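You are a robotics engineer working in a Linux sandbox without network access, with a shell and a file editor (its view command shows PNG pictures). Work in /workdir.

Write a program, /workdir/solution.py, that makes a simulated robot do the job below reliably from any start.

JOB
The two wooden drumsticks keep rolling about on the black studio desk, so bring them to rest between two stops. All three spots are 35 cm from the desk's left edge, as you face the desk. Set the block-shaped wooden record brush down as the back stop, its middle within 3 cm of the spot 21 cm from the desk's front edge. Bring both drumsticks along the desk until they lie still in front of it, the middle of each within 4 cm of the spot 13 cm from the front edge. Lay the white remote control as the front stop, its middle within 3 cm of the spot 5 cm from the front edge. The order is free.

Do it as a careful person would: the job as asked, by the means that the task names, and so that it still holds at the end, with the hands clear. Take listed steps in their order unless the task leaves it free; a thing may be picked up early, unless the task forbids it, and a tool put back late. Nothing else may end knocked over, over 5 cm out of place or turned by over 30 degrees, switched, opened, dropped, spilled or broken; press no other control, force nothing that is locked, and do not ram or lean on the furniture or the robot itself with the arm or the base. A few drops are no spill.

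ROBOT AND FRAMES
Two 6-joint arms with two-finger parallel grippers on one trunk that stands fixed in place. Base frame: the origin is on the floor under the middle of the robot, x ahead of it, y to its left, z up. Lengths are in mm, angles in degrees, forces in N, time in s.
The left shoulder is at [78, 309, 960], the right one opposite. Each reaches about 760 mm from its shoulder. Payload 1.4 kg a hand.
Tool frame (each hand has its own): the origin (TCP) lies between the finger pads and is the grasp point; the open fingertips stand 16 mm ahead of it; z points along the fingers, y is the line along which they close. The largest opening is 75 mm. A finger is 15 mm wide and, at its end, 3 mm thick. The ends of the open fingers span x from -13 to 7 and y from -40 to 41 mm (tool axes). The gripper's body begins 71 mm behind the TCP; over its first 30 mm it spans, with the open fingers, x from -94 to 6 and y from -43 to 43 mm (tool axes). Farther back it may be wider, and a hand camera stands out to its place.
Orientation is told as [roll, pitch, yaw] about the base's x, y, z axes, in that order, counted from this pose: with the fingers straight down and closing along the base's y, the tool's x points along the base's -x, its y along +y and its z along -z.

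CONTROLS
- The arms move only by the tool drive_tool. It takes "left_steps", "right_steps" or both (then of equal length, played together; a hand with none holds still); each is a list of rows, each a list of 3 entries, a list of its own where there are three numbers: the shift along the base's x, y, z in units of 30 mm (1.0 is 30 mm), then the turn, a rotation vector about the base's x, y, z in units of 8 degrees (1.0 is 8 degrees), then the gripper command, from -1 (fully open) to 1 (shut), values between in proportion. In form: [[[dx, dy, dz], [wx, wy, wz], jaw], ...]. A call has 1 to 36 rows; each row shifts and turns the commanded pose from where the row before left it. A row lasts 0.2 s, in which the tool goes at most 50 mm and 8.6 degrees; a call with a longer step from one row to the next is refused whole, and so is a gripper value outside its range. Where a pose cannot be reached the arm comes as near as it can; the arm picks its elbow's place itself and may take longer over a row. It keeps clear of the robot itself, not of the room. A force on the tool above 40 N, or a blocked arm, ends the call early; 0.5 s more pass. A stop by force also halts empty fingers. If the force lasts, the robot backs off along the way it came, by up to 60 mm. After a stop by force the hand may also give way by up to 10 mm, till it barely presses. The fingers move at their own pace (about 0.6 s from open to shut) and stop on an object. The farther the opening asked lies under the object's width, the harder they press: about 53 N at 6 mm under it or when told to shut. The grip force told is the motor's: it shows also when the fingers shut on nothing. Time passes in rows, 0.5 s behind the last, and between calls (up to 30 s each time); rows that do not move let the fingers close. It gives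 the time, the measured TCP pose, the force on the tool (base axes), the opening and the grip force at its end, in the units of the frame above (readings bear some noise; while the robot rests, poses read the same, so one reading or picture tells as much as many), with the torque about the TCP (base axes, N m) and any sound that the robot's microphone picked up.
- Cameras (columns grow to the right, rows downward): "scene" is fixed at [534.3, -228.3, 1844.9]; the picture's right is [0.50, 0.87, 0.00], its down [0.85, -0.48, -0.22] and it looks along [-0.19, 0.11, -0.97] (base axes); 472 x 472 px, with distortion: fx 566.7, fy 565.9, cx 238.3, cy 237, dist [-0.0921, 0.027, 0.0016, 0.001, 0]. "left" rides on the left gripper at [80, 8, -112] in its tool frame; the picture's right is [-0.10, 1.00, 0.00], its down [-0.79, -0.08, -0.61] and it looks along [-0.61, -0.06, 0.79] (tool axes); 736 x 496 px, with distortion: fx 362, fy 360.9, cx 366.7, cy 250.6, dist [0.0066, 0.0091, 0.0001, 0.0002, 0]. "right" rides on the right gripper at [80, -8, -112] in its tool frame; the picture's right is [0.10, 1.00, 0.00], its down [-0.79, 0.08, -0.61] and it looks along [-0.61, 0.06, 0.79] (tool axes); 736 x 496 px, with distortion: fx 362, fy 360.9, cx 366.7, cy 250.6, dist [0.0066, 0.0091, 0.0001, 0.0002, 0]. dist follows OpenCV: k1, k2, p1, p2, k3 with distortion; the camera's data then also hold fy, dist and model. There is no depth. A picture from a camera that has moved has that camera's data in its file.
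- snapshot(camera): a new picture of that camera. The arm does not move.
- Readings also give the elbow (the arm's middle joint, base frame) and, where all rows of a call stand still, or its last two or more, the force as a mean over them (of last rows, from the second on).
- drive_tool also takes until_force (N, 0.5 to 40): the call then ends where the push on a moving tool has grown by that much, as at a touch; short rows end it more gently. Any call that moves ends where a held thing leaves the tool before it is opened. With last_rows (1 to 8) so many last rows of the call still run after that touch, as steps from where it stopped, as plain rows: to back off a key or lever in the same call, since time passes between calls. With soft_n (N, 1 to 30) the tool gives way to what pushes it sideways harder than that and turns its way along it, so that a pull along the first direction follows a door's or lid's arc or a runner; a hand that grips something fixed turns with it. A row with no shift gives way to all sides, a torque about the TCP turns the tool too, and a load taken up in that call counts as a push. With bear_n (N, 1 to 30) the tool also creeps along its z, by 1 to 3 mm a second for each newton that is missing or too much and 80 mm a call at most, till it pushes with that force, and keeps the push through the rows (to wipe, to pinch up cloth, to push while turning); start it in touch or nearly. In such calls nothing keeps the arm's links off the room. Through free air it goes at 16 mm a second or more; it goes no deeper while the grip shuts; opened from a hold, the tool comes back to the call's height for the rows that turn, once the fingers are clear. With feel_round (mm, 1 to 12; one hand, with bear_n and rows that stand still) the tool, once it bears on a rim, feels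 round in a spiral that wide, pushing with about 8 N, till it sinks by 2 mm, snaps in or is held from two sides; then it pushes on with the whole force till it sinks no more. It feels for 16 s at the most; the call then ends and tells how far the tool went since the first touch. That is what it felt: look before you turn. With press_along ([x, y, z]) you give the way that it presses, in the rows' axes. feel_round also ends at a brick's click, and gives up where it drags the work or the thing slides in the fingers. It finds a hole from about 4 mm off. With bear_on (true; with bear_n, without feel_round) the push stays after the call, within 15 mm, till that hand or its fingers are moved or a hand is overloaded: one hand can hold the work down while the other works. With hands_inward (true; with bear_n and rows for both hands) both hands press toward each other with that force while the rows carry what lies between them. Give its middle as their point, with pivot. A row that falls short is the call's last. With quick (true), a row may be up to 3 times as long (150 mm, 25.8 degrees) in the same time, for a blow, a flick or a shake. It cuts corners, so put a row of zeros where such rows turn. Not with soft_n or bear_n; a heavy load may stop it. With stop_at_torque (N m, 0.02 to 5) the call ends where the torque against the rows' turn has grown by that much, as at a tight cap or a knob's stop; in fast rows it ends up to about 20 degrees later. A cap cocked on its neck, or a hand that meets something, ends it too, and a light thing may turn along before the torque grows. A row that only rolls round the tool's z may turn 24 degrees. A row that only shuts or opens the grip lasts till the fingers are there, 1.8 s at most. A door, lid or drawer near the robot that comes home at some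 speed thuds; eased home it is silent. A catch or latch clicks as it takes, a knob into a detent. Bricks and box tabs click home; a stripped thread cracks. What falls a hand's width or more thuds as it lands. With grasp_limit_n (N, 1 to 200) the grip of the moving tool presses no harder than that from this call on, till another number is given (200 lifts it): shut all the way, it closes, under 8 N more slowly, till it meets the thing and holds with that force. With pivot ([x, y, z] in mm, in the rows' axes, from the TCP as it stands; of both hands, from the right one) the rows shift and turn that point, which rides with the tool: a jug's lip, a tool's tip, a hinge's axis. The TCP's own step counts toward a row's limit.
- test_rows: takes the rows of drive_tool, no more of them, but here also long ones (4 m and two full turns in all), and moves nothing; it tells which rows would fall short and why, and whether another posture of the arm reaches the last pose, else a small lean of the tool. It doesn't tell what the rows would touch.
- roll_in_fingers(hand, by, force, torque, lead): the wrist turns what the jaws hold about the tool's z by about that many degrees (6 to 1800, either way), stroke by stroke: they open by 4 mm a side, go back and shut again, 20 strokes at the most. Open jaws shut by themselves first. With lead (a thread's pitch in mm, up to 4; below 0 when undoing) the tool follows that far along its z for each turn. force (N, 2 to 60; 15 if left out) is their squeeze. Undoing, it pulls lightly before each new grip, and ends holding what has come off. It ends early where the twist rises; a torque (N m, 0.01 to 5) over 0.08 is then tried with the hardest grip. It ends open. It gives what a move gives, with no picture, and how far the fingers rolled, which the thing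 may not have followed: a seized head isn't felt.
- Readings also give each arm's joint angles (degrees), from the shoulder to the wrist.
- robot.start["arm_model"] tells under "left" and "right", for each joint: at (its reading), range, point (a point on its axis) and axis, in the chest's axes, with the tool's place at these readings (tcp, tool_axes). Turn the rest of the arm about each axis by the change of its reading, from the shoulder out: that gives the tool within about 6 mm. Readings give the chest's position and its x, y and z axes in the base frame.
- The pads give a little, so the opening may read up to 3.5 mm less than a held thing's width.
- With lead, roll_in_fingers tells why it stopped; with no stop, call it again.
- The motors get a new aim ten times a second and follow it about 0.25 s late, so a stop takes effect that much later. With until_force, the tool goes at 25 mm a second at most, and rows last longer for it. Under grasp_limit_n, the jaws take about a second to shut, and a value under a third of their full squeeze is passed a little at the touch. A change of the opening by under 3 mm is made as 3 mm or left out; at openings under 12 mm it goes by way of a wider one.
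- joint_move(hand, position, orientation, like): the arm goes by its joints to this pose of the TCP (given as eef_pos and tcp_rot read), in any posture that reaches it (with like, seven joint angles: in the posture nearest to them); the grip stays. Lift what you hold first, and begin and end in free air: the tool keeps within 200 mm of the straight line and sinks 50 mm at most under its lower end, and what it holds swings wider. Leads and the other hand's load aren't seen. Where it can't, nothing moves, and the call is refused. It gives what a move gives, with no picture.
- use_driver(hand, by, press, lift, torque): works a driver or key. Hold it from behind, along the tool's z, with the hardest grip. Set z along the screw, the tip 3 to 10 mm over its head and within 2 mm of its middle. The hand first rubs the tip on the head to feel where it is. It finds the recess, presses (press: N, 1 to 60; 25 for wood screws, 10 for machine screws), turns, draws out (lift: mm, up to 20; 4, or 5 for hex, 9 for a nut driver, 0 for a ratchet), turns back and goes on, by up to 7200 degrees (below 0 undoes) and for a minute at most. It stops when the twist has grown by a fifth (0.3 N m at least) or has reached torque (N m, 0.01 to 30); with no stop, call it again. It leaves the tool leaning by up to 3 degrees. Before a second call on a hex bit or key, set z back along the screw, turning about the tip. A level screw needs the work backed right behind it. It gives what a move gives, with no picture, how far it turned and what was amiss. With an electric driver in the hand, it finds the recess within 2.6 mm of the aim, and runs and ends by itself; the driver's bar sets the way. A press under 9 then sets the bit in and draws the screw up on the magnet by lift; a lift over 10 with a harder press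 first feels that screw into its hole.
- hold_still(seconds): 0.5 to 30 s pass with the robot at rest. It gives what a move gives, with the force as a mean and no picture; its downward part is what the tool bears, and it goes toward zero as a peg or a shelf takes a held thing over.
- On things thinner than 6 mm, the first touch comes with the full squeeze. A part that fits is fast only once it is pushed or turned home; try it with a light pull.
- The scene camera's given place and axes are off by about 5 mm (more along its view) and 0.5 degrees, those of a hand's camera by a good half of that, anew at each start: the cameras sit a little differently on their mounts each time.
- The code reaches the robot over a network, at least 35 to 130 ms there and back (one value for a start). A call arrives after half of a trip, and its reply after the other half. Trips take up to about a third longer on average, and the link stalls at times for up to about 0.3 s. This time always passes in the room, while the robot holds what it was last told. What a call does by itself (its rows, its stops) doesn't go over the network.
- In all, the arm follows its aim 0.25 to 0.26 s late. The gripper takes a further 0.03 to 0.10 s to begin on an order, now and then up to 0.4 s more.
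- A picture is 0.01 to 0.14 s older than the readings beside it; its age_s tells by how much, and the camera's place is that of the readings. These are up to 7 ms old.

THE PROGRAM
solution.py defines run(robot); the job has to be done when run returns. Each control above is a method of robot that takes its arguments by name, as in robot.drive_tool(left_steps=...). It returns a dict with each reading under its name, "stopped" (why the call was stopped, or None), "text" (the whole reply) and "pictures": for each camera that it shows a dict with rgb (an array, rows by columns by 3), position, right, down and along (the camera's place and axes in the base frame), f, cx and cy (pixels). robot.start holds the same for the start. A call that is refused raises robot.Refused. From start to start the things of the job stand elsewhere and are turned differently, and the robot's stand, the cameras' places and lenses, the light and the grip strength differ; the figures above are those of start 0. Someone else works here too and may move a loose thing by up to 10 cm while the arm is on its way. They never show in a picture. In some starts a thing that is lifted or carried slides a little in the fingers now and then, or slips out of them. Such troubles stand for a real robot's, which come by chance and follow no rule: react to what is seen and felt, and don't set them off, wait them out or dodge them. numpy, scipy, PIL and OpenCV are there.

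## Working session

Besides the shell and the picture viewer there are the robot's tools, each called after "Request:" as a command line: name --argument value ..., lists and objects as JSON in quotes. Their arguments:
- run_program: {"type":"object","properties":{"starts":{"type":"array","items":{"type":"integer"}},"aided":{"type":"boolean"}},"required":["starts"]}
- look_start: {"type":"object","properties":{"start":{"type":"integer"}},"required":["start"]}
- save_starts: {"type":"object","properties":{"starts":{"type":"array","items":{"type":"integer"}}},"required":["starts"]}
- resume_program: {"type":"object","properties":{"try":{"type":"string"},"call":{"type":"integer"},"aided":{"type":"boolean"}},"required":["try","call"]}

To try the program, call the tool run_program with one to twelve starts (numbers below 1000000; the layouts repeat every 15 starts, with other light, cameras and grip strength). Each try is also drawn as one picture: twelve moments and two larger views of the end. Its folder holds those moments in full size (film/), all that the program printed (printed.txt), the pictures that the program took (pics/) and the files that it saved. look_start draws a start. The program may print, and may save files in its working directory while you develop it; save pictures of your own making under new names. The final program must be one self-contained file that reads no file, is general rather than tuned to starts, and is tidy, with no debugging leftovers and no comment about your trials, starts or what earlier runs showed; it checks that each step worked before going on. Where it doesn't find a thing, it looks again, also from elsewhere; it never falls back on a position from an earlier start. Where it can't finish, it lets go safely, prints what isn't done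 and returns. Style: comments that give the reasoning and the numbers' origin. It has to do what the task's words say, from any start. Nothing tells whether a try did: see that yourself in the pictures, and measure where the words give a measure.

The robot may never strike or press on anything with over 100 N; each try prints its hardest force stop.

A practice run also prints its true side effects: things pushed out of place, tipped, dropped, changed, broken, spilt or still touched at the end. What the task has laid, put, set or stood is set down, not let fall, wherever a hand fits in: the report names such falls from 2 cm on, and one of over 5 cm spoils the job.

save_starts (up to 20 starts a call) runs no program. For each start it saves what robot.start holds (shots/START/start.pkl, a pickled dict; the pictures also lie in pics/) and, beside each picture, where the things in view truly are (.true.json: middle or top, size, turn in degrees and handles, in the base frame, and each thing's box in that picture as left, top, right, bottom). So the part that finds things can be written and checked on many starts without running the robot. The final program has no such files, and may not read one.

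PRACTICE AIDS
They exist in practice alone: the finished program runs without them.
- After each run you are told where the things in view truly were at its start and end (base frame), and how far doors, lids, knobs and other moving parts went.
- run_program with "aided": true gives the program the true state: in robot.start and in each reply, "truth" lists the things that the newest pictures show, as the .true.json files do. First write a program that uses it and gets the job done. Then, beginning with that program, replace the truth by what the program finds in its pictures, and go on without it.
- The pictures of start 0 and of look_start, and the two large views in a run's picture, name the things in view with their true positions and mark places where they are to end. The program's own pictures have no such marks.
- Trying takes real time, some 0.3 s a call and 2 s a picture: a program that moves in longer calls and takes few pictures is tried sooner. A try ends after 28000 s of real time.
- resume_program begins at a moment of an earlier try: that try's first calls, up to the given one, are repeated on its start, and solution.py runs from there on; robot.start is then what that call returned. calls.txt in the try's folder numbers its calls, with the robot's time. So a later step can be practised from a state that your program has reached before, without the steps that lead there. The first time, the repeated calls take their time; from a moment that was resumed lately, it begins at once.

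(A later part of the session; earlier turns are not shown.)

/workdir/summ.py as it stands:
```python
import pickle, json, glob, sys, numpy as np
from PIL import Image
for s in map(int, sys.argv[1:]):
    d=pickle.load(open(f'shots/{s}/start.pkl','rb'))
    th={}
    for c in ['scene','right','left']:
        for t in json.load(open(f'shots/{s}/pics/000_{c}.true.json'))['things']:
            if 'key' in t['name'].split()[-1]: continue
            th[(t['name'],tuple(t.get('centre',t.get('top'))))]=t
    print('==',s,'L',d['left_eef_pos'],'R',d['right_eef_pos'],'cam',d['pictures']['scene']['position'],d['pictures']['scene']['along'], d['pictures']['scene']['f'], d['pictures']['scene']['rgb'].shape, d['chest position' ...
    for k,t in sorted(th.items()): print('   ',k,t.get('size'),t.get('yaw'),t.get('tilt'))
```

View /workdir/m_scene.png

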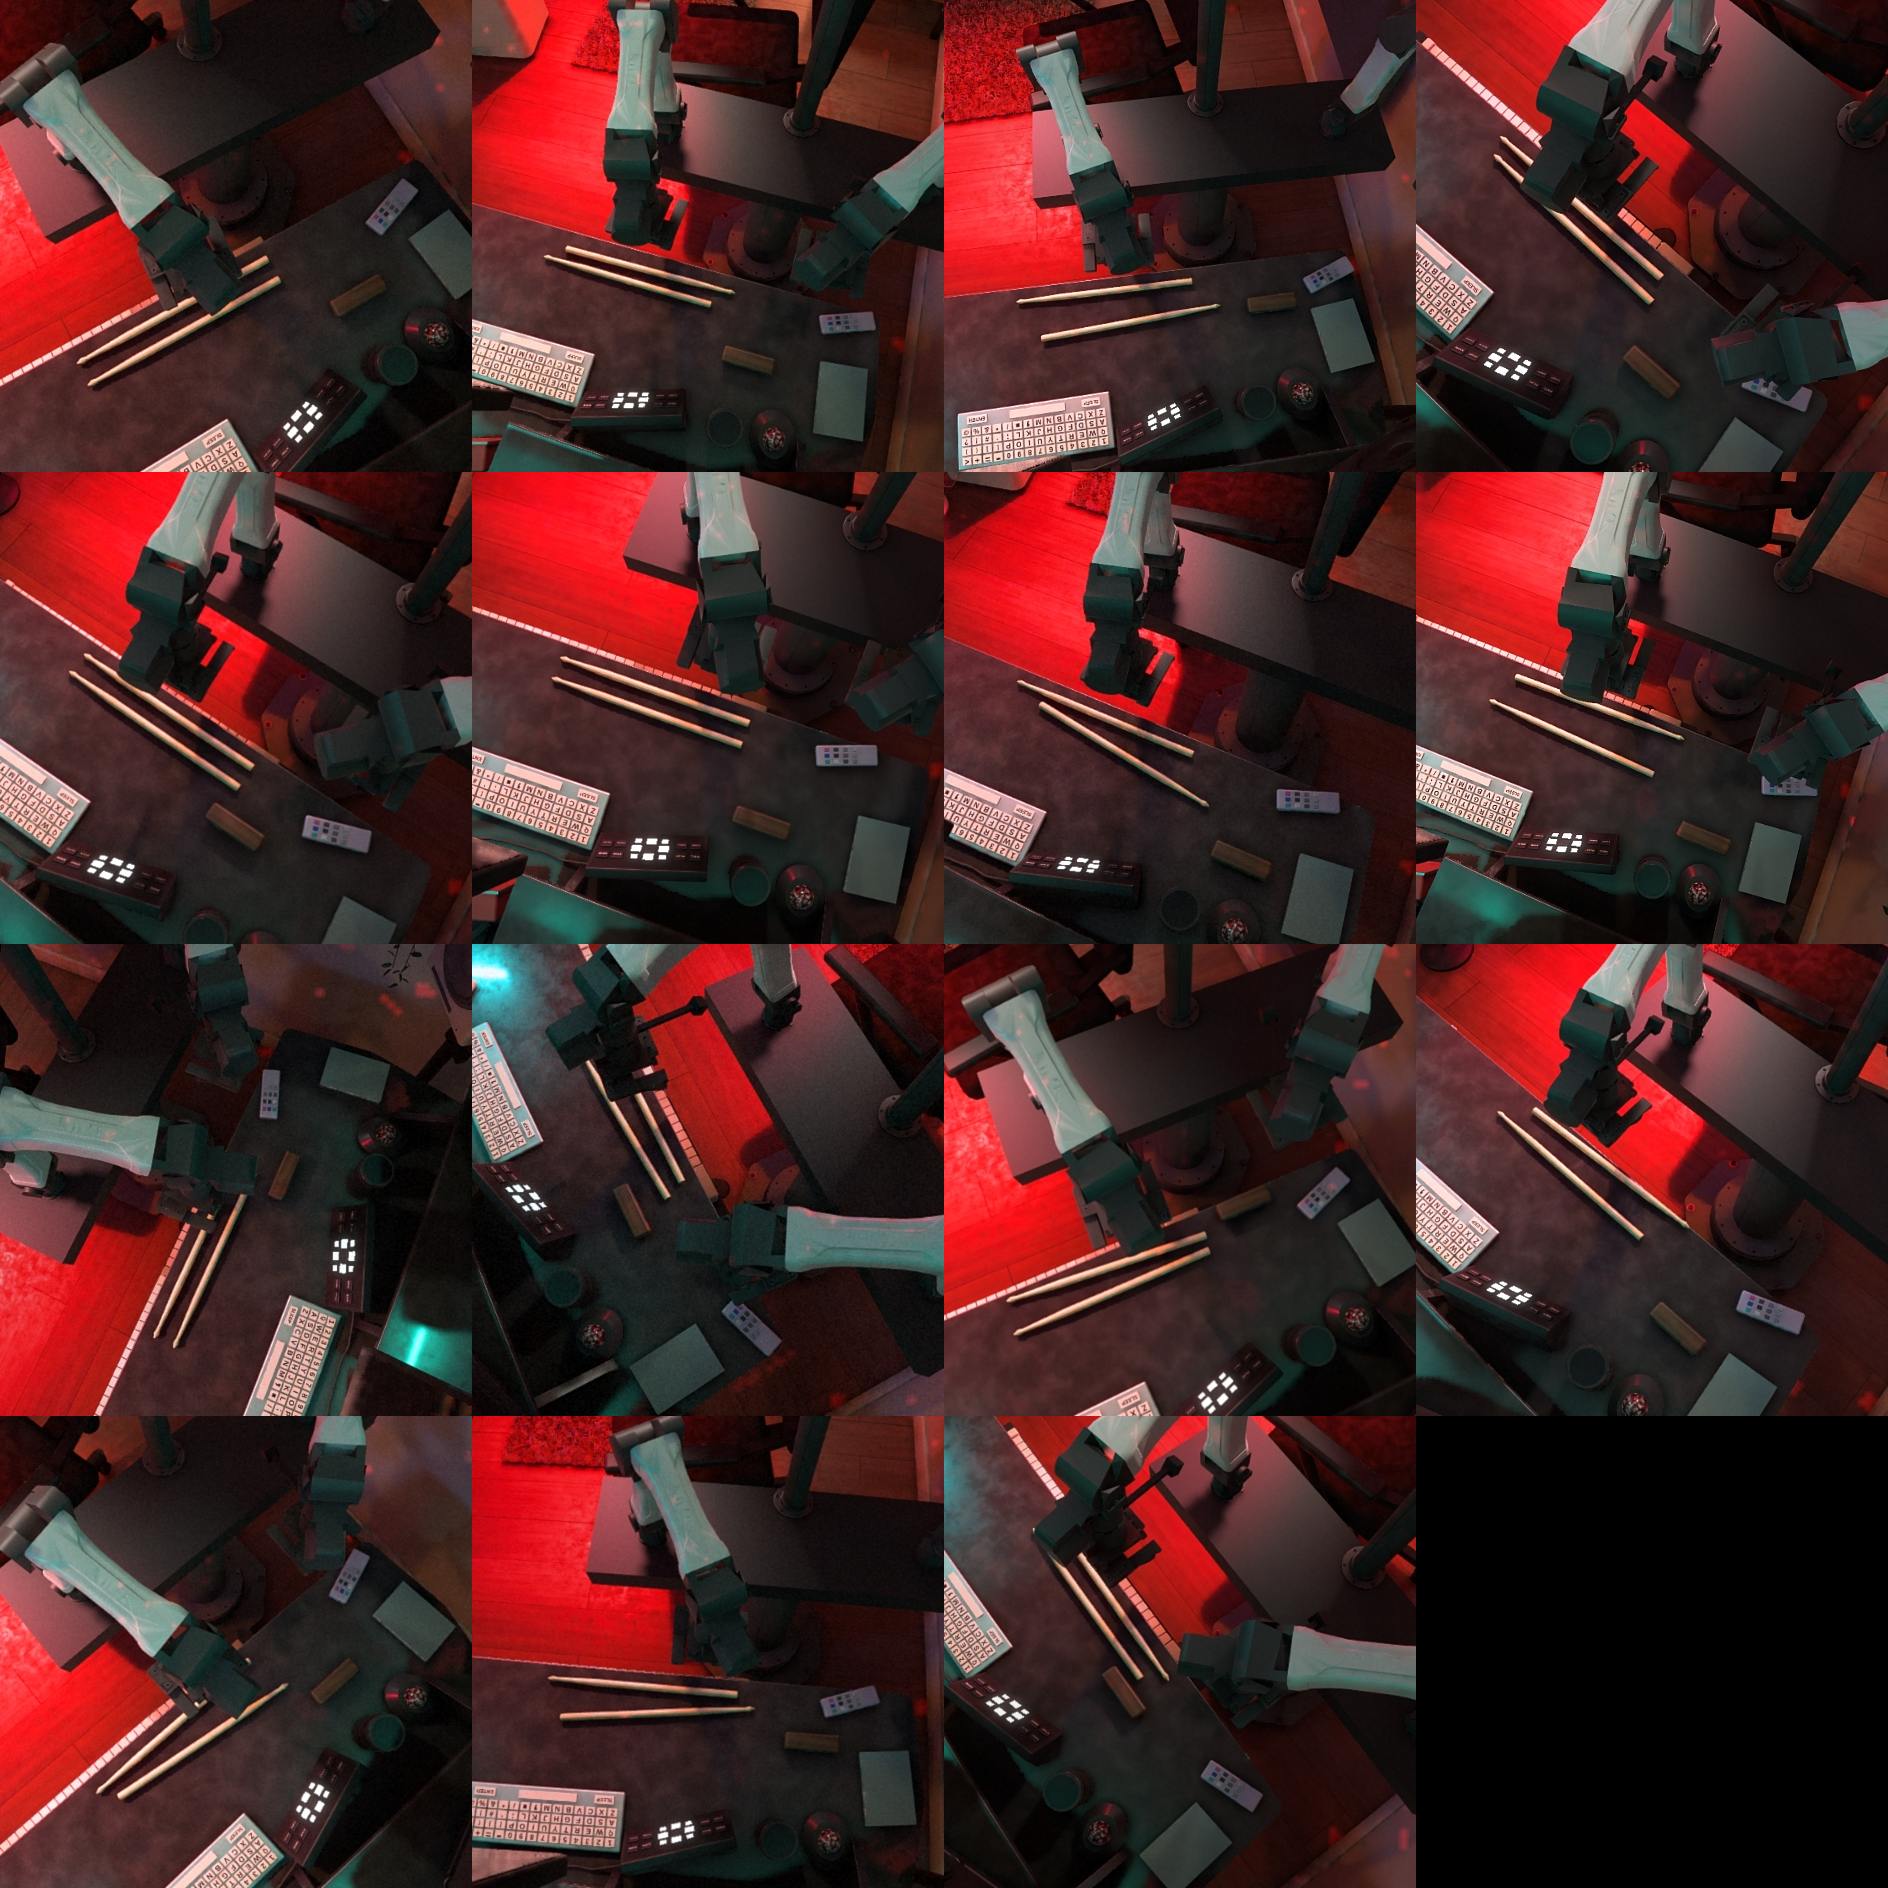

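View /workdir/m_left.png

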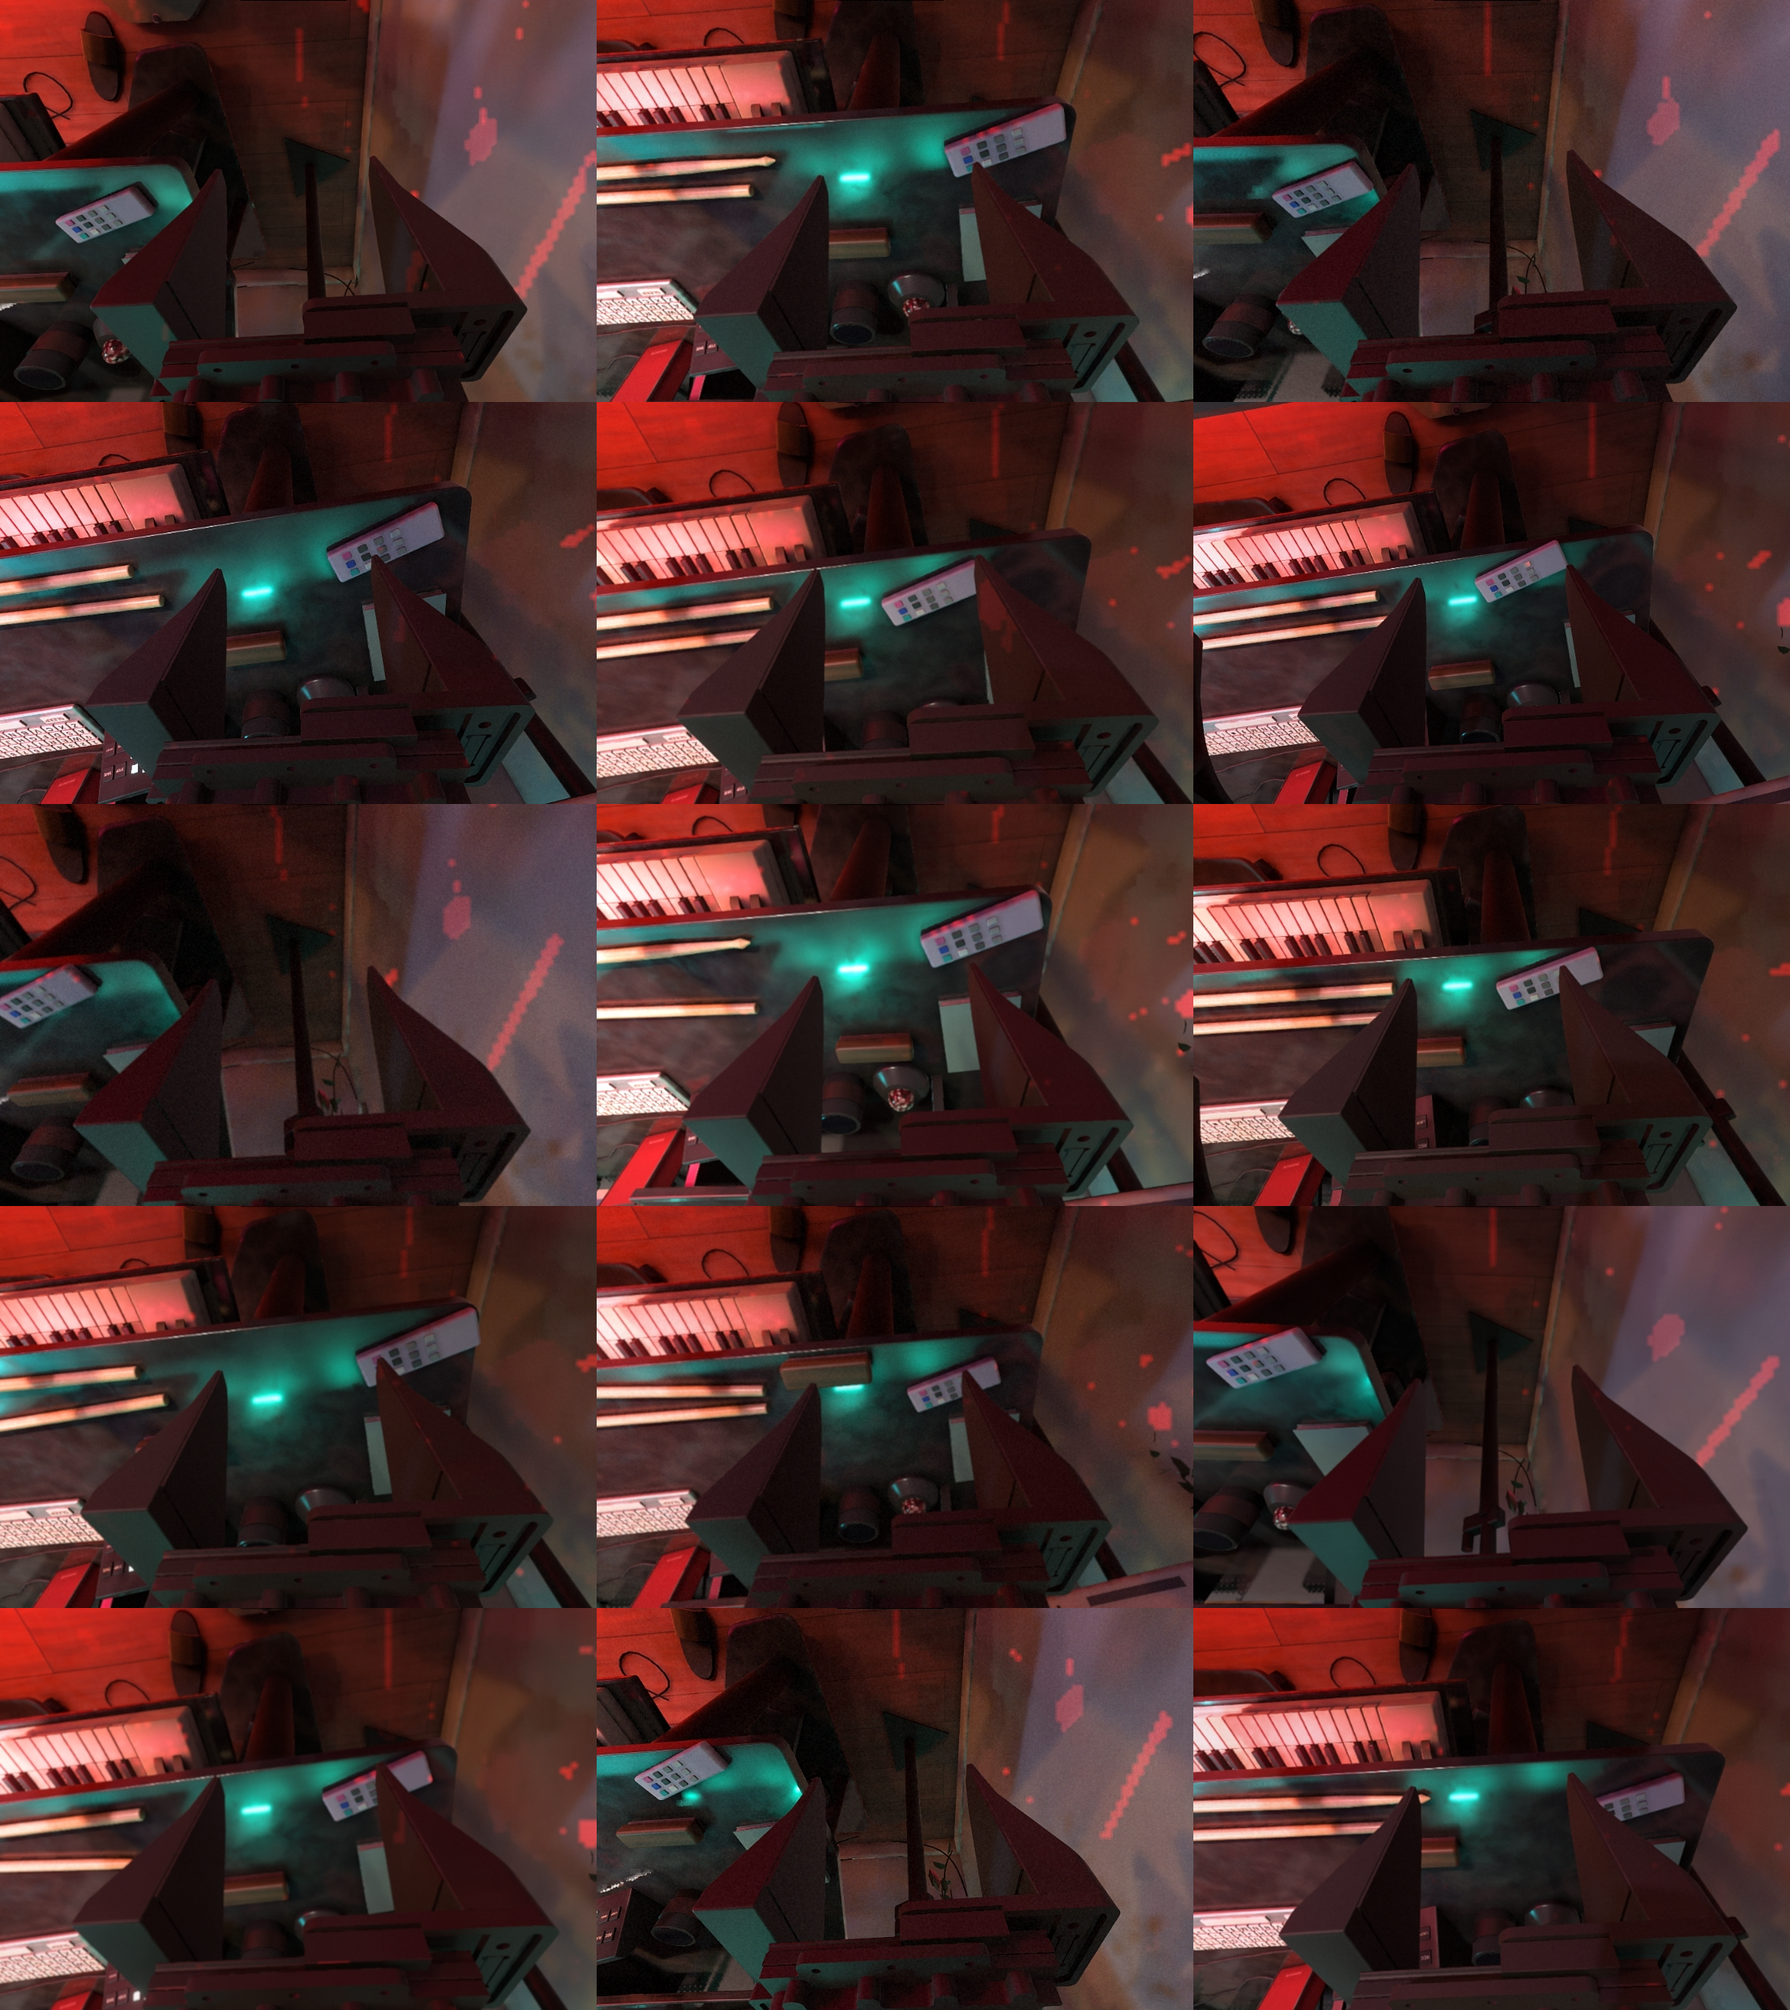

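Request:
look_start --start 7

```text
t: 0.0
left_eef_pos: [319.0, 89.0, 967.7]
left_tcp_rot: [0.1, 0.5, -0.3]
left_force: [-0.8, 0.0, -0.4]
left_moment: [0.01, 0.01, -0.02]
left_grip_width: 75.0
left_finger_force: 0.0
left_joint angles: [34.8, 22.1, 0.0, 81.1, 77.4, 89.8, 34.5]
left_elbow: [158.0, 232.0, 1204.9]
right_eef_pos: [302.0, -252.8, 1029.8]
right_tcp_rot: [0.4, 0.0, 0.0]
right_force: [-0.8, 0.4, 0.4]
right_moment: [0.04, 0.03, 0.0]
right_grip_width: 75.0
right_finger_force: 0.0
right_joint angles: [9.2, 4.8, 0.0, 88.2, 86.9, 89.6, 9.1]
right_elbow: [101.0, -292.8, 1222.9]
chest position: [-0.0, 0.0, 960.0]
chest axes: [[1.0, -0.0002, 0.0], [0.0002, 1.0, 0.0], [0.0, 0.0, 1.0]]
pictures: runs/002_start7/pics/000_scene.png, runs/002_start7/pics/000_right.png, runs/002_start7/pics/000_left.png
```

View /workdir/runs/002_start7/pics/000_scene.png

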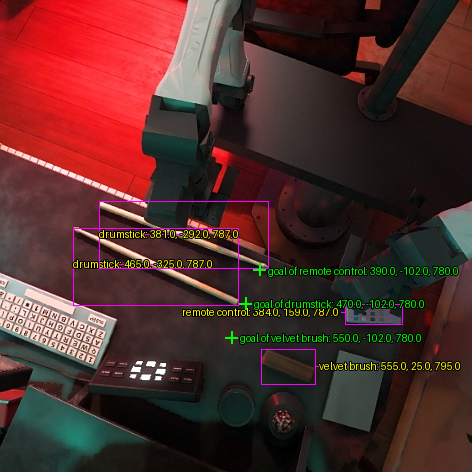

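```bash
cd /workdir; cat > vis.py <<'E'
import numpy as np, cv2, pickle, json
def project(p, P):
    P=np.asarray(P,float)-np.asarray(p['position'])
    z=P@np.asarray(p['along']); x=P@np.asarray(p['right'])/z; y=P@np.asarray(p['down'])/z
    k1,k2,p1,p2,k3=p['dist']; r2=x*x+y*y; g=1+r2*(k1+r2*(k2+r2*k3))
    xd=x*g+2*p1*x*y+p2*(r2+2*x*x); yd=y*g+p1*(r2+2*y*y)+2*p2*x*y
    return np.stack([p['f']*xd+p['cx'],p['fy']*yd+p['cy']],-1)
def ortho(p,z=780,x0=250,x1=750,y0=400,y1=-650,res=1.0):
    xs=np.arange(x1,x0,-res); ys=np.arange(y0,y1,-res)
    X,Y=np.meshgrid(xs,ys,indexing='ij')
    uv=project(p,np.stack([X,Y,np.full_like(X,z)],-1)).astype(np.float32)
    return cv2.remap(p['rgb'],uv[...,0],uv[...,1],cv2.INTER_CUBIC)
def gam(im,g=0.55): return (255*(im/255.)**g).astype(np.uint8)
E
python3 -c "
from vis import *
ims=[]
for s in range(15):
    d=pickle.load(open(f'shots/{s}/start.pkl','rb'))
    im=gam(ortho(d['pictures']['scene'],res=1.6))
    for y in range(-600,400,100): cv2.line(im,(int((400-y)/1.6),0),(int((400-y)/1.6),8),(255,255,0))
    for y in (298,): cv2.line(im,(int((400-y)/1.6),200),(int((400-y)/1.6),230),(255,255,0))
    cv2.line(im,(100,int((750-340)/1.6)),(130,int((750-340)/1.6)),(255,255,0))
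    ims.append(im)
m=np.vstack([np.hstack(ims[i*3:i*3+3]) for i in range(5)])
cv2.imwrite('m_ortho.png',m[...,::-1])
"
```

```text
(no output)
```

View /workdir/m_ortho.png

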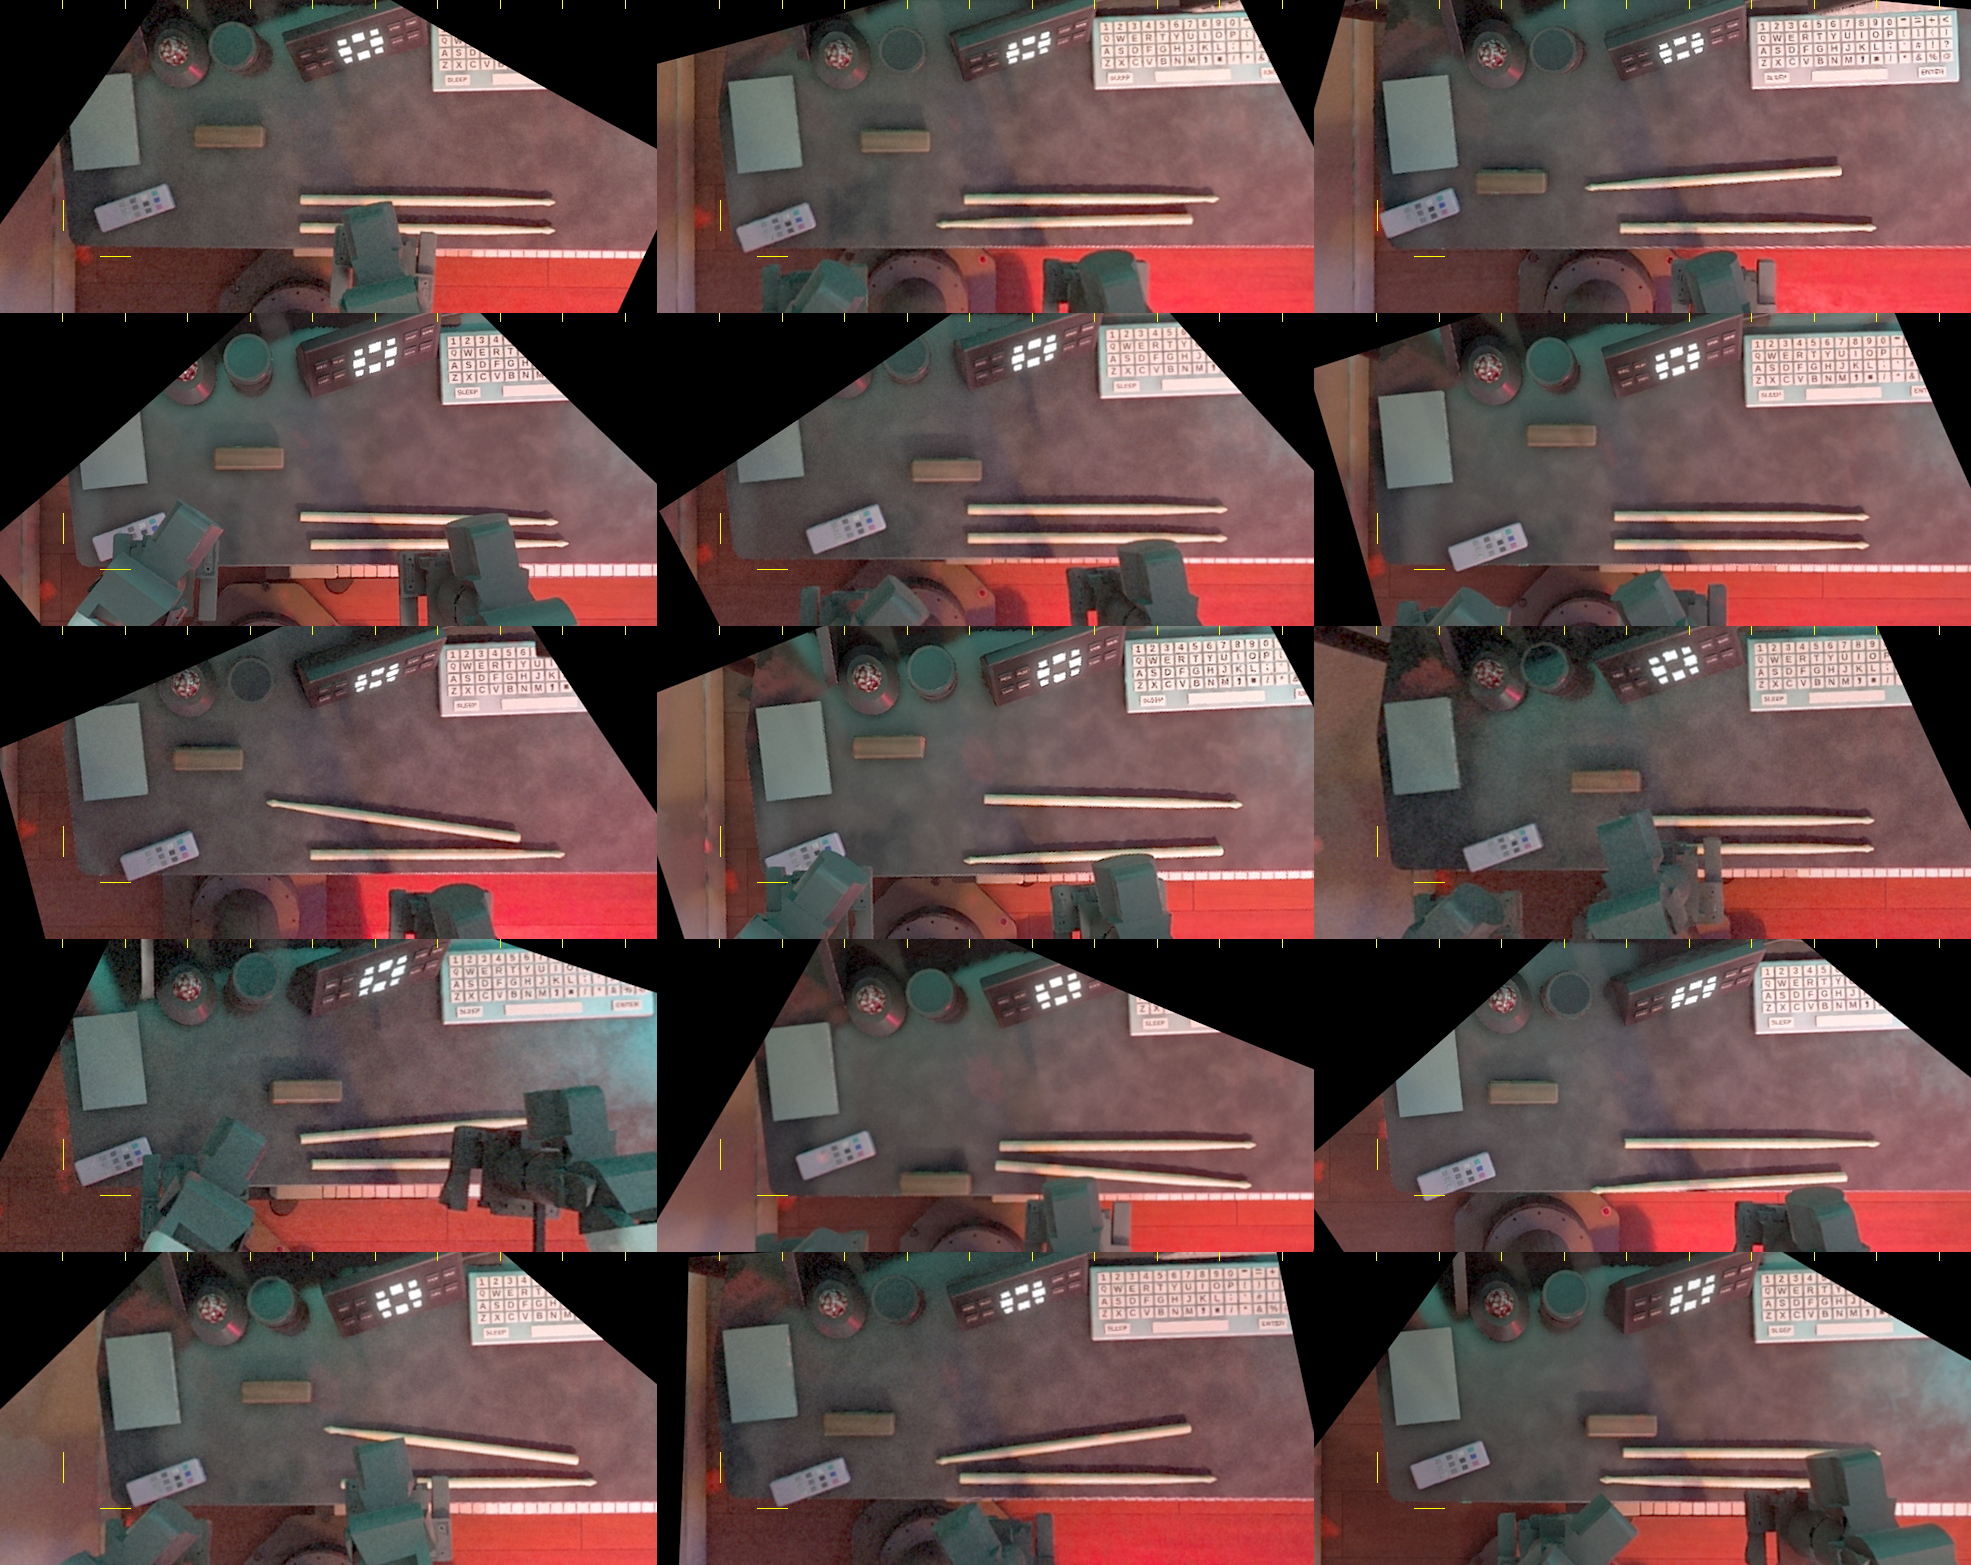

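```bash
cd /workdir; python3 -c "
from vis import *
ims=[]
for s in (2,13):
    d=pickle.load(open(f'shots/{s}/start.pkl','rb'))
    r=0.8
    im=gam(ortho(d['pictures']['scene'],res=r,x0=300,x1=900,y0=400,y1=-800),0.5)
    f=lambda x,y:(int((400-y)/r),int((900-x)/r))
    for y in range(-700,400,100): cv2.circle(im,f(340,y),2,(255,255,0),-1)
    for x in range(340,900,50): cv2.circle(im,f(x,298),2,(255,255,0),-1)
    for t in json.load(open(f'shots/{s}/pics/000_scene.true.json'))['things']:
        if 'foot_top_z' in t: cv2.circle(im,f(*t['centre'][:2]),2,(0,255,0),-1)
    ims.append(im)
cv2.imwrite('m.png',np.vstack(ims)[...,::-1])
"
cat > kin.py <<'E'
import numpy as np, pickle
from scipy.spatial.transform import Rotation as Rot
from scipy.optimize import least_squares
R0=np.diag([-1.,1,-1])
def rpy(r): return Rot.from_euler('xyz',r,degrees=True).as_matrix()@R0
class Arm:
    def __init__(s,start,h):
        m=start['arm_model'][h]; s.m=m; s.c=np.array(start['chest position'])
        s.at=np.array(m['at']); s.pt=np.array(m['point']); s.ax=np.array(m['axis']); s.rng=np.array(m['range'])
        s.tcp=np.array(m['tcp']); s.R=np.array(m['tool_axes']).T
    def fk(s,q,pts=False):
        R=np.eye(3); t=np.zeros(3); P=[]
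        for i in range(7):
            P.append(R@s.pt[i]+t+s.c)
            if i==2: continue
            Q=Rot.from_rotvec(s.ax[i]*np.radians(q[i]-s.at[i])).as_matrix()
            t=t+R@(s.pt[i]-Q@s.pt[i]); R=R@Q
        if pts: return np.array(P)
        return R@s.tcp+t+s.c, R@s.R
    def ik(s,p,R,q0=None):
        idx=[0,1,3,4,5,6]
        def full(v): q=np.zeros(7); q[idx]=v; return q
        def f(v):
            a,B=s.fk(full(v)); return np.r_[a-p,200*Rot.from_matrix(B@R.T).as_rotvec()]
        r=least_squares(f,(s.at if q0 is None else q0)[idx],bounds=(s.rng[idx,0],s.rng[idx,1]))
        return full(r.x),np.linalg.norm(r.fun)
E
python3 -c "
from kin import *
d=pickle.load(open('shots/0/start.pkl','rb'))
np.set_printoptions(precision=0,suppress=True,linewidth=200)
print(rpy(d['right_tcp_rot']).round(4)*1000, np.array(d['arm_model']['right']['tool_axes']).T*1000)
for h,sg in (('right',1),('left',-1)):
  A=Arm(d,h)
  for p in [(560,-52,800),(560,-102,800),(558,-7,800),(555,25,800),(541,71,800),(470,-52,800),(400,-102,800),(400,100,800),(410,226,800),(385,-293,800)]:
    for yaw in (90*sg,):
      out=[]
      for tilt in (0,15,30,45):
        R=Rot.from_euler('x',sg*tilt,degrees=True).as_matrix()@rpy([0,0,yaw])
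        q,e=A.ik(np.array(p,float),R)
        out.append(f'{tilt}: e={e:.0f} {q[[0,1,3,4,5,6]]}')
      print(h,p,' | '.join(out))
"
```

```text
[[-1000.    -2.     2.]
 [   -2.  1000.     9.]
 [   -2.     9. -1000.]] [[-1000.    -3.     2.]
 [   -3.  1000.     9.]
 [   -2.     9. -1000.]]
right (560, -52, 800) 0: e=31 [ 30.  81.  14.  78.  90. -61.] | 15: e=12 [ 26.  81.  14.  76.  77. -63.] | 30: e=0 [ 22.  72.  32.  64.  62. -65.] | 45: e=0 [ 18.  64.  52.  46.  48. -65.]
right (560, -102, 800) 0: e=16 [ 26.  81.  14.  82.  90. -65.] | 15: e=1 [ 22.  80.  14.  80.  76. -68.] | 30: e=0 [ 17.  65.  45.  60.  61. -71.] | 45: e=0 [ 13.  62.  57.  49.  46. -73.]
right (558, -7, 800) 0: e=45 [ 34.  81.  14.  75.  90. -57.] | 15: e=24 [ 30.  81.  14.  72.  77. -58.] | 30: e=5 [ 26.  81.  14.  69.  63. -60.] | 45: e=0 [ 23.  68.  46.  46.  49. -60.]
right (555, 25, 800) 0: e=55 [ 37.  82.  14.  73.  90. -55.] | 15: e=32 [ 33.  81.  14.  69.  78. -55.] | 30: e=11 [ 30.  82.  14.  66.  64. -56.] | 45: e=0 [ 26.  71.  40.  46.  50. -56.]
right (541, 71, 800) 0: e=66 [ 41.  82.  14.  70.  90. -51.] | 15: e=41 [ 38.  82.  14.  66.  78. -51.] | 30: e=17 [ 34.  82.  14.  62.  66. -51.] | 45: e=0 [ 31.  74.  34.  45.  53. -50.]
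right (470, -52, 800) 0: e=0 [ 35.  63.  51.  67.  90. -55.] | 15: e=0 [ 31.  52.  69.  51.  77. -58.] | 30: e=0 [ 26.  46.  82.  37.  63. -60.] | 45: e=0 [ 21.  43.  92.  24.  49. -61.]
right (400, -102, 800) 0: e=0 [ 35.  41.  90.  48.  90. -55.] | 15: e=0 [ 30.  34. 101.  37.  77. -59.] | 30: e=0 [ 24.  30. 110.  26.  63. -63.] | 45: e=0 [ 18.  29. 117.  16.  48. -65.]
right (400, 100, 800) 0: e=19 [ 53.  81.  14.  81.  90. -38.] | 15: e=0 [ 50.  65.  45.  58.  80. -39.] | 30: e=0 [ 46.  52.  73.  33.  70. -40.] | 45: e=0 [ 43.  45.  91.  10.  59. -37.]
right (410, 226, 800) 0: e=88 [ 59.  82.  14.  65.  90. -33.] | 15: e=54 [ 56.  82.  14.  60.  82. -32.] | 30: e=20 [ 54.  83.  14.  54.  73. -31.] | 45: e=0 [ 51.  70.  44.  28.  64. -29.]
right (385, -293, 800) 0: e=0 [  9.  25. 117.  37.  90. -81.] | 15: e=0 [  1.  24. 118.  38.  75. -89.] | 30: e=0 [ -7.  26. 117.  41.  60. -98.] | 45: e=0 [ -14.   32.  112.   49.   47. -109.]
left (560, -52, 800) 0: e=68 [ 38.  82.  14.  69.  90. -54.] | 15: e=44 [ 35.  82.  14.  66.  78. -53.] | 30: e=22 [ 32.  82.  14.  62.  65. -53.] | 45: e=1 [ 28.  84.  14.  57.  51. -53.]
left (560, -102, 800) 0: e=88 [ 42.  82.  14.  64.  90. -51.] | 15: e=62 [ 39.  82.  14.  60.  79. -49.] | 30: e=38 [ 36.  83.  14.  56.  67. -48.] | 45: e=14 [ 32.  85.  14.  50.  54. -46.]
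left (558, -7, 800) 0: e=50 [ 35.  82.  14.  74.  90. -56.] | 15: e=28 [ 32.  81.  14.  71.  77. -57.] | 30: e=8 [ 28.  82.  14.  68.  64. -58.] | 45: e=0 [ 24.  69.  42.  46.  50. -58.]
left (555, 25, 800) 0: e=37 [ 33.  81.  14.  77.  90. -58.] | 15: e=17 [ 29.  81.  14.  74.  77. -60.] | 30: e=0 [ 25.  76.  24.  66.  63. -62.] | 45: e=0 [ 21.  65.  52.  44.  49. -62.]
left (541, 71, 800) 0: e=15 [ 30.  81.  14.  82.  90. -61.] | 15: e=0 [ 25.  73.  30.  71.  76. -64.] | 30: e=0 [ 21.  62.  53.  54.  62. -66.] | 45: e=0 [ 17.  58.  65.  41.  47. -67.]
left (470, -52, 800) 0: e=26 [ 44.  81.  14.  80.  90. -47.] | 15: e=0 [ 41.  76.  23.  71.  79. -48.] | 30: e=0 [ 37.  58.  60.  43.  66. -49.] | 45: e=0 [ 33.  51.  78.  22.  54. -47.]
left (400, -102, 800) 0: e=20 [ 53.  81.  14.  81.  90. -38.] | 15: e=0 [ 50.  66.  44.  59.  80. -39.] | 30: e=0 [ 46.  52.  72.  33.  70. -40.] | 45: e=0 [ 43.  46.  90.  10.  59. -37.]
left (400, 100, 800) 0: e=0 [ 36.  42.  90.  49.  90. -54.] | 15: e=0 [ 30.  34. 101.  37.  77. -59.] | 30: e=0 [ 25.  30. 110.  26.  63. -62.] | 45: e=0 [ 18.  30. 117.  16.  48. -65.]
left (410, 226, 800) 0: e=0 [ 19.  32. 106.  42.  90. -71.] | 15: e=0 [ 12.  29. 110.  38.  75. -78.] | 30: e=0 [  5.  29. 112.  36.  60. -85.] | 45: e=0 [ -2.  32. 112.  38.  45. -93.]
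left (385, -293, 800) 0: e=117 [ 63.  83.  14.  58.  90. -29.] | 15: e=82 [ 61.  83.  14.  52.  83. -27.] | 30: e=47 [ 59.  84.  14.  45.  76. -25.] | 45: e=13 [ 57.  86.  14.  37.  68. -24.]
```

View /workdir/m.png

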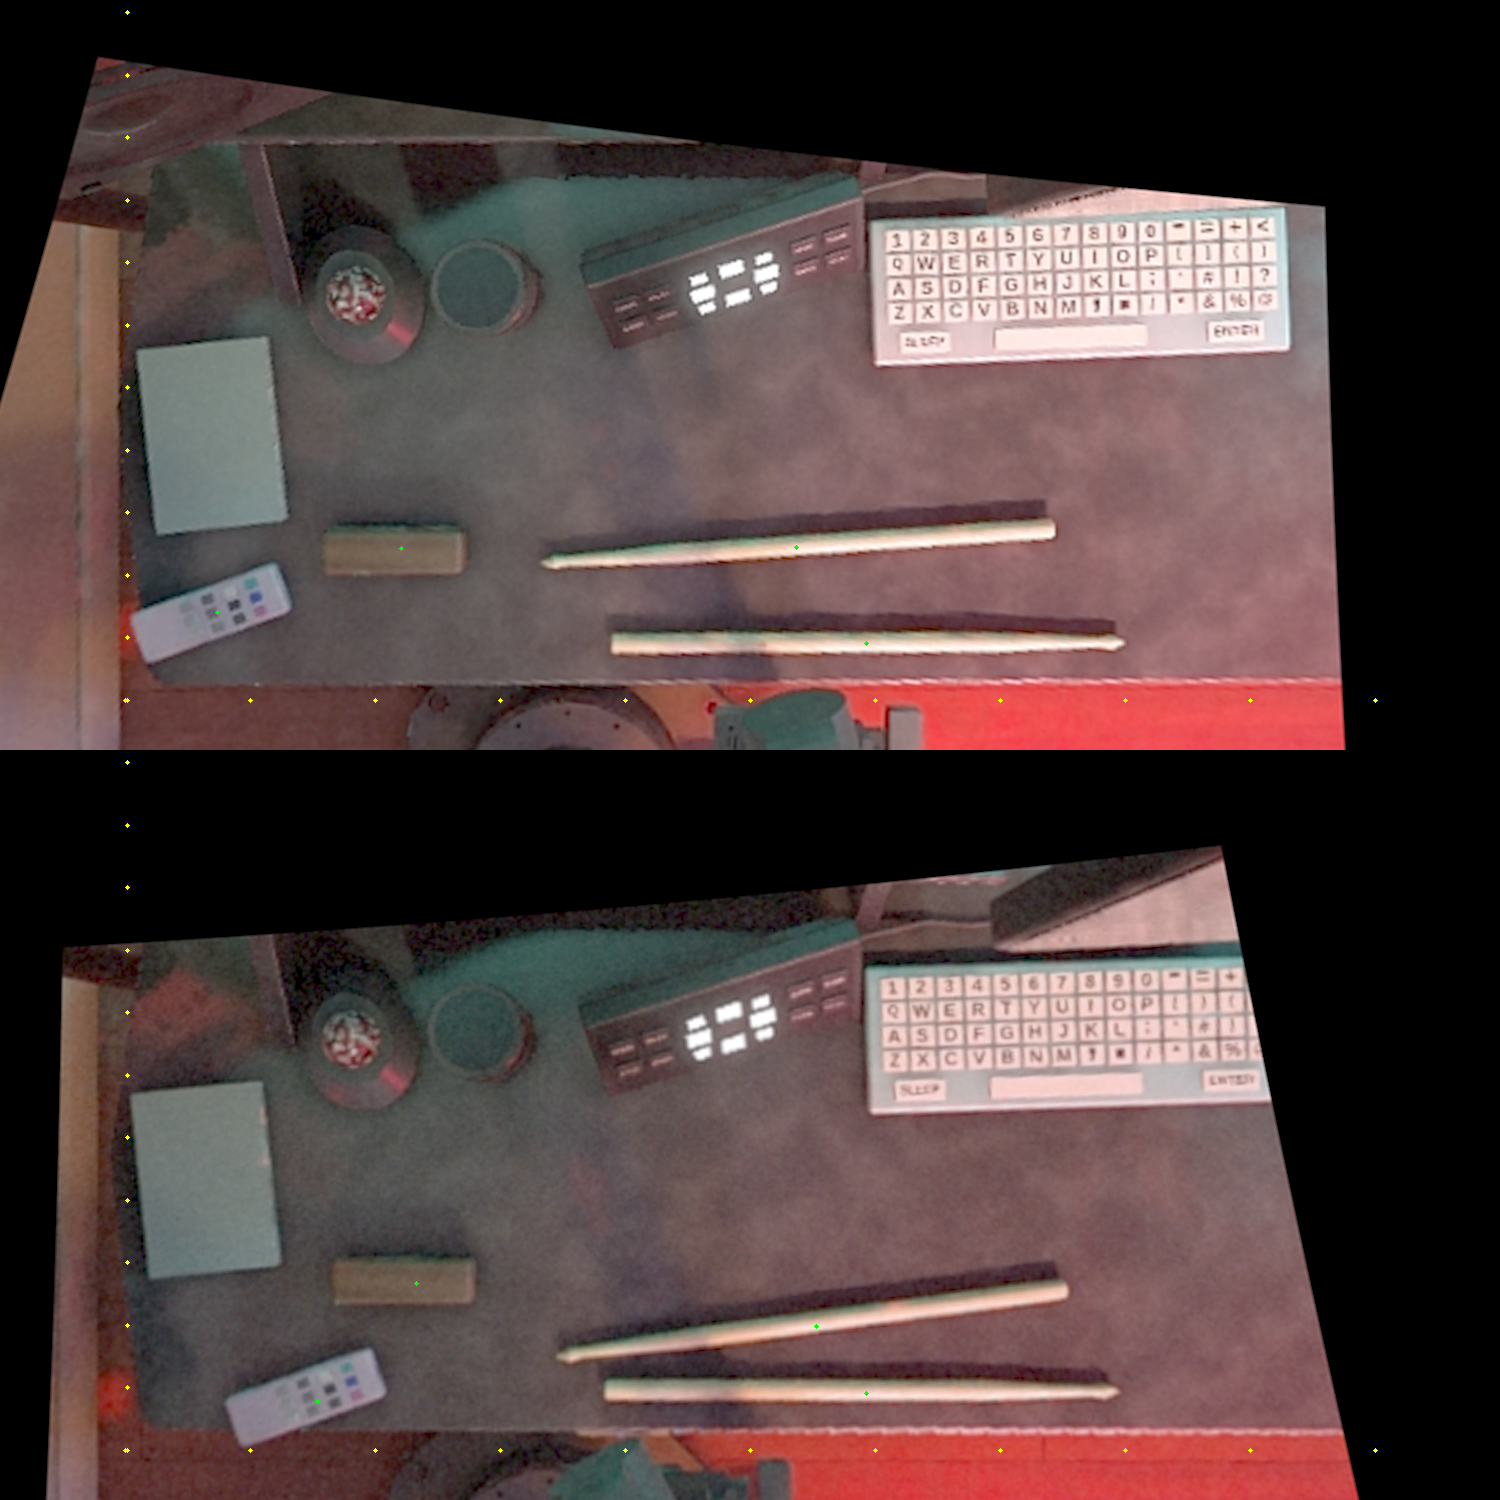

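```bash
cd /workdir
cat > solution.py <<'E'
import numpy as np, pickle
from scipy.spatial.transform import Rotation as Rot
R0=np.diag([-1.,1,-1])
def rpy(r): return Rot.from_euler('xyz',r,degrees=True).as_matrix()@R0
def run(robot):
    st=robot.start
    cmd={h:[np.array(st[h+'_eef_pos']),rpy(st[h+'_tcp_rot'])] for h in ('left','right')}
    log=[]
    def show(tag,r,hs):
        for h in hs:
            p=np.array(r[h+'_eef_pos']); R=rpy(r[h+'_tcp_rot'])
            print(tag,h,'t',r['t'],'pos',p,'err',(p-cmd[h][0]).round(1),np.degrees(Rot.from_matrix(R@cmd[h][1].T).as_rotvec()).round(1),'F',r[h+'_force'],'w',r[h+'_grip_width'],r['stopped'],list(r.get('pictures',{})))
    def move(tag,tg,jaw=-1,step=30,**kw):
        n=1; d={}
        for h,(p,R) in tg.items():
            dp=np.array(p,float)-cmd[h][0]; w=np.degrees(Rot.from_matrix(R@cmd[h][1].T).as_rotvec()); d[h]=(dp,w)
            n=max(n,int(np.ceil(max(np.linalg.norm(dp)/step,np.linalg.norm(w)/8))))
        a={h+'_steps':[[list(dp/n/30),list(w/n/8),jaw]]*n for h,(dp,w) in d.items()}
        r=robot.drive_tool(**a,**kw)
        for h,(p,R) in tg.items(): cmd[h]=[np.array(p,float),R]
        show(tag,r,tg); log.append((tag,r)); return r
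    def snap(c):
        r=robot.snapshot(camera=c); log.append(('snap',r)); return r
    r=move('park',{'left':([250,330,1000],rpy([0,0,0])),'right':([250,-450,1000],rpy([0,0,0]))})
    print(r['text'])
    print(snap('scene')['text'])
    for i in range(3): move('zero',{'right':cmd['right']})
    move('turn',{'right':([430,-293,950],rpy([0,0,90]))}); snap('right')
    move('low',{'right':([430,-293,850],rpy([0,0,90]))},jaw=0); snap('right'); snap('scene')
    move('side',{'right':([520,-293,850],rpy([0,0,90]))},jaw=0)
    move('dn',{'right':([520,-293,815],rpy([0,0,90]))},jaw=0)
    for z in range(812,780,-3):
        move('z%d'%z,{'right':([520,-293,z],rpy([0,0,90]))},jaw=0)
    snap('right')
    move('up',{'right':([520,-293,830],rpy([0,0,90]))},jaw=0)
    r=move('touch',{'right':([520,-293,780],rpy([0,0,90]))},jaw=0,step=4,until_force=5)
    print(r['text'])
    cmd['right'][0]=np.array(r['right_eef_pos'])
    move('zero',{'right':cmd['right']},jaw=0)
    move('up',{'right':([520,-293,870],rpy([0,0,90]))},jaw=0)
    T=Rot.from_euler('x',35,degrees=True).as_matrix()
    move('goal',{'right':([555,-55,880],T@rpy([0,0,90]))}); snap('right'); snap('scene')
    move('back',{'right':([300,-400,980],rpy([0,0,90]))}); snap('right')
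    move('lview',{'left':([380,150,950],rpy([0,0,-90]))}); snap('left')
    move('lview',{'left':([414,173,860],rpy([0,0,-70]))}); snap('left')
    pickle.dump(log,open('log.pkl','wb'))
E
```

```text
(no output)
```

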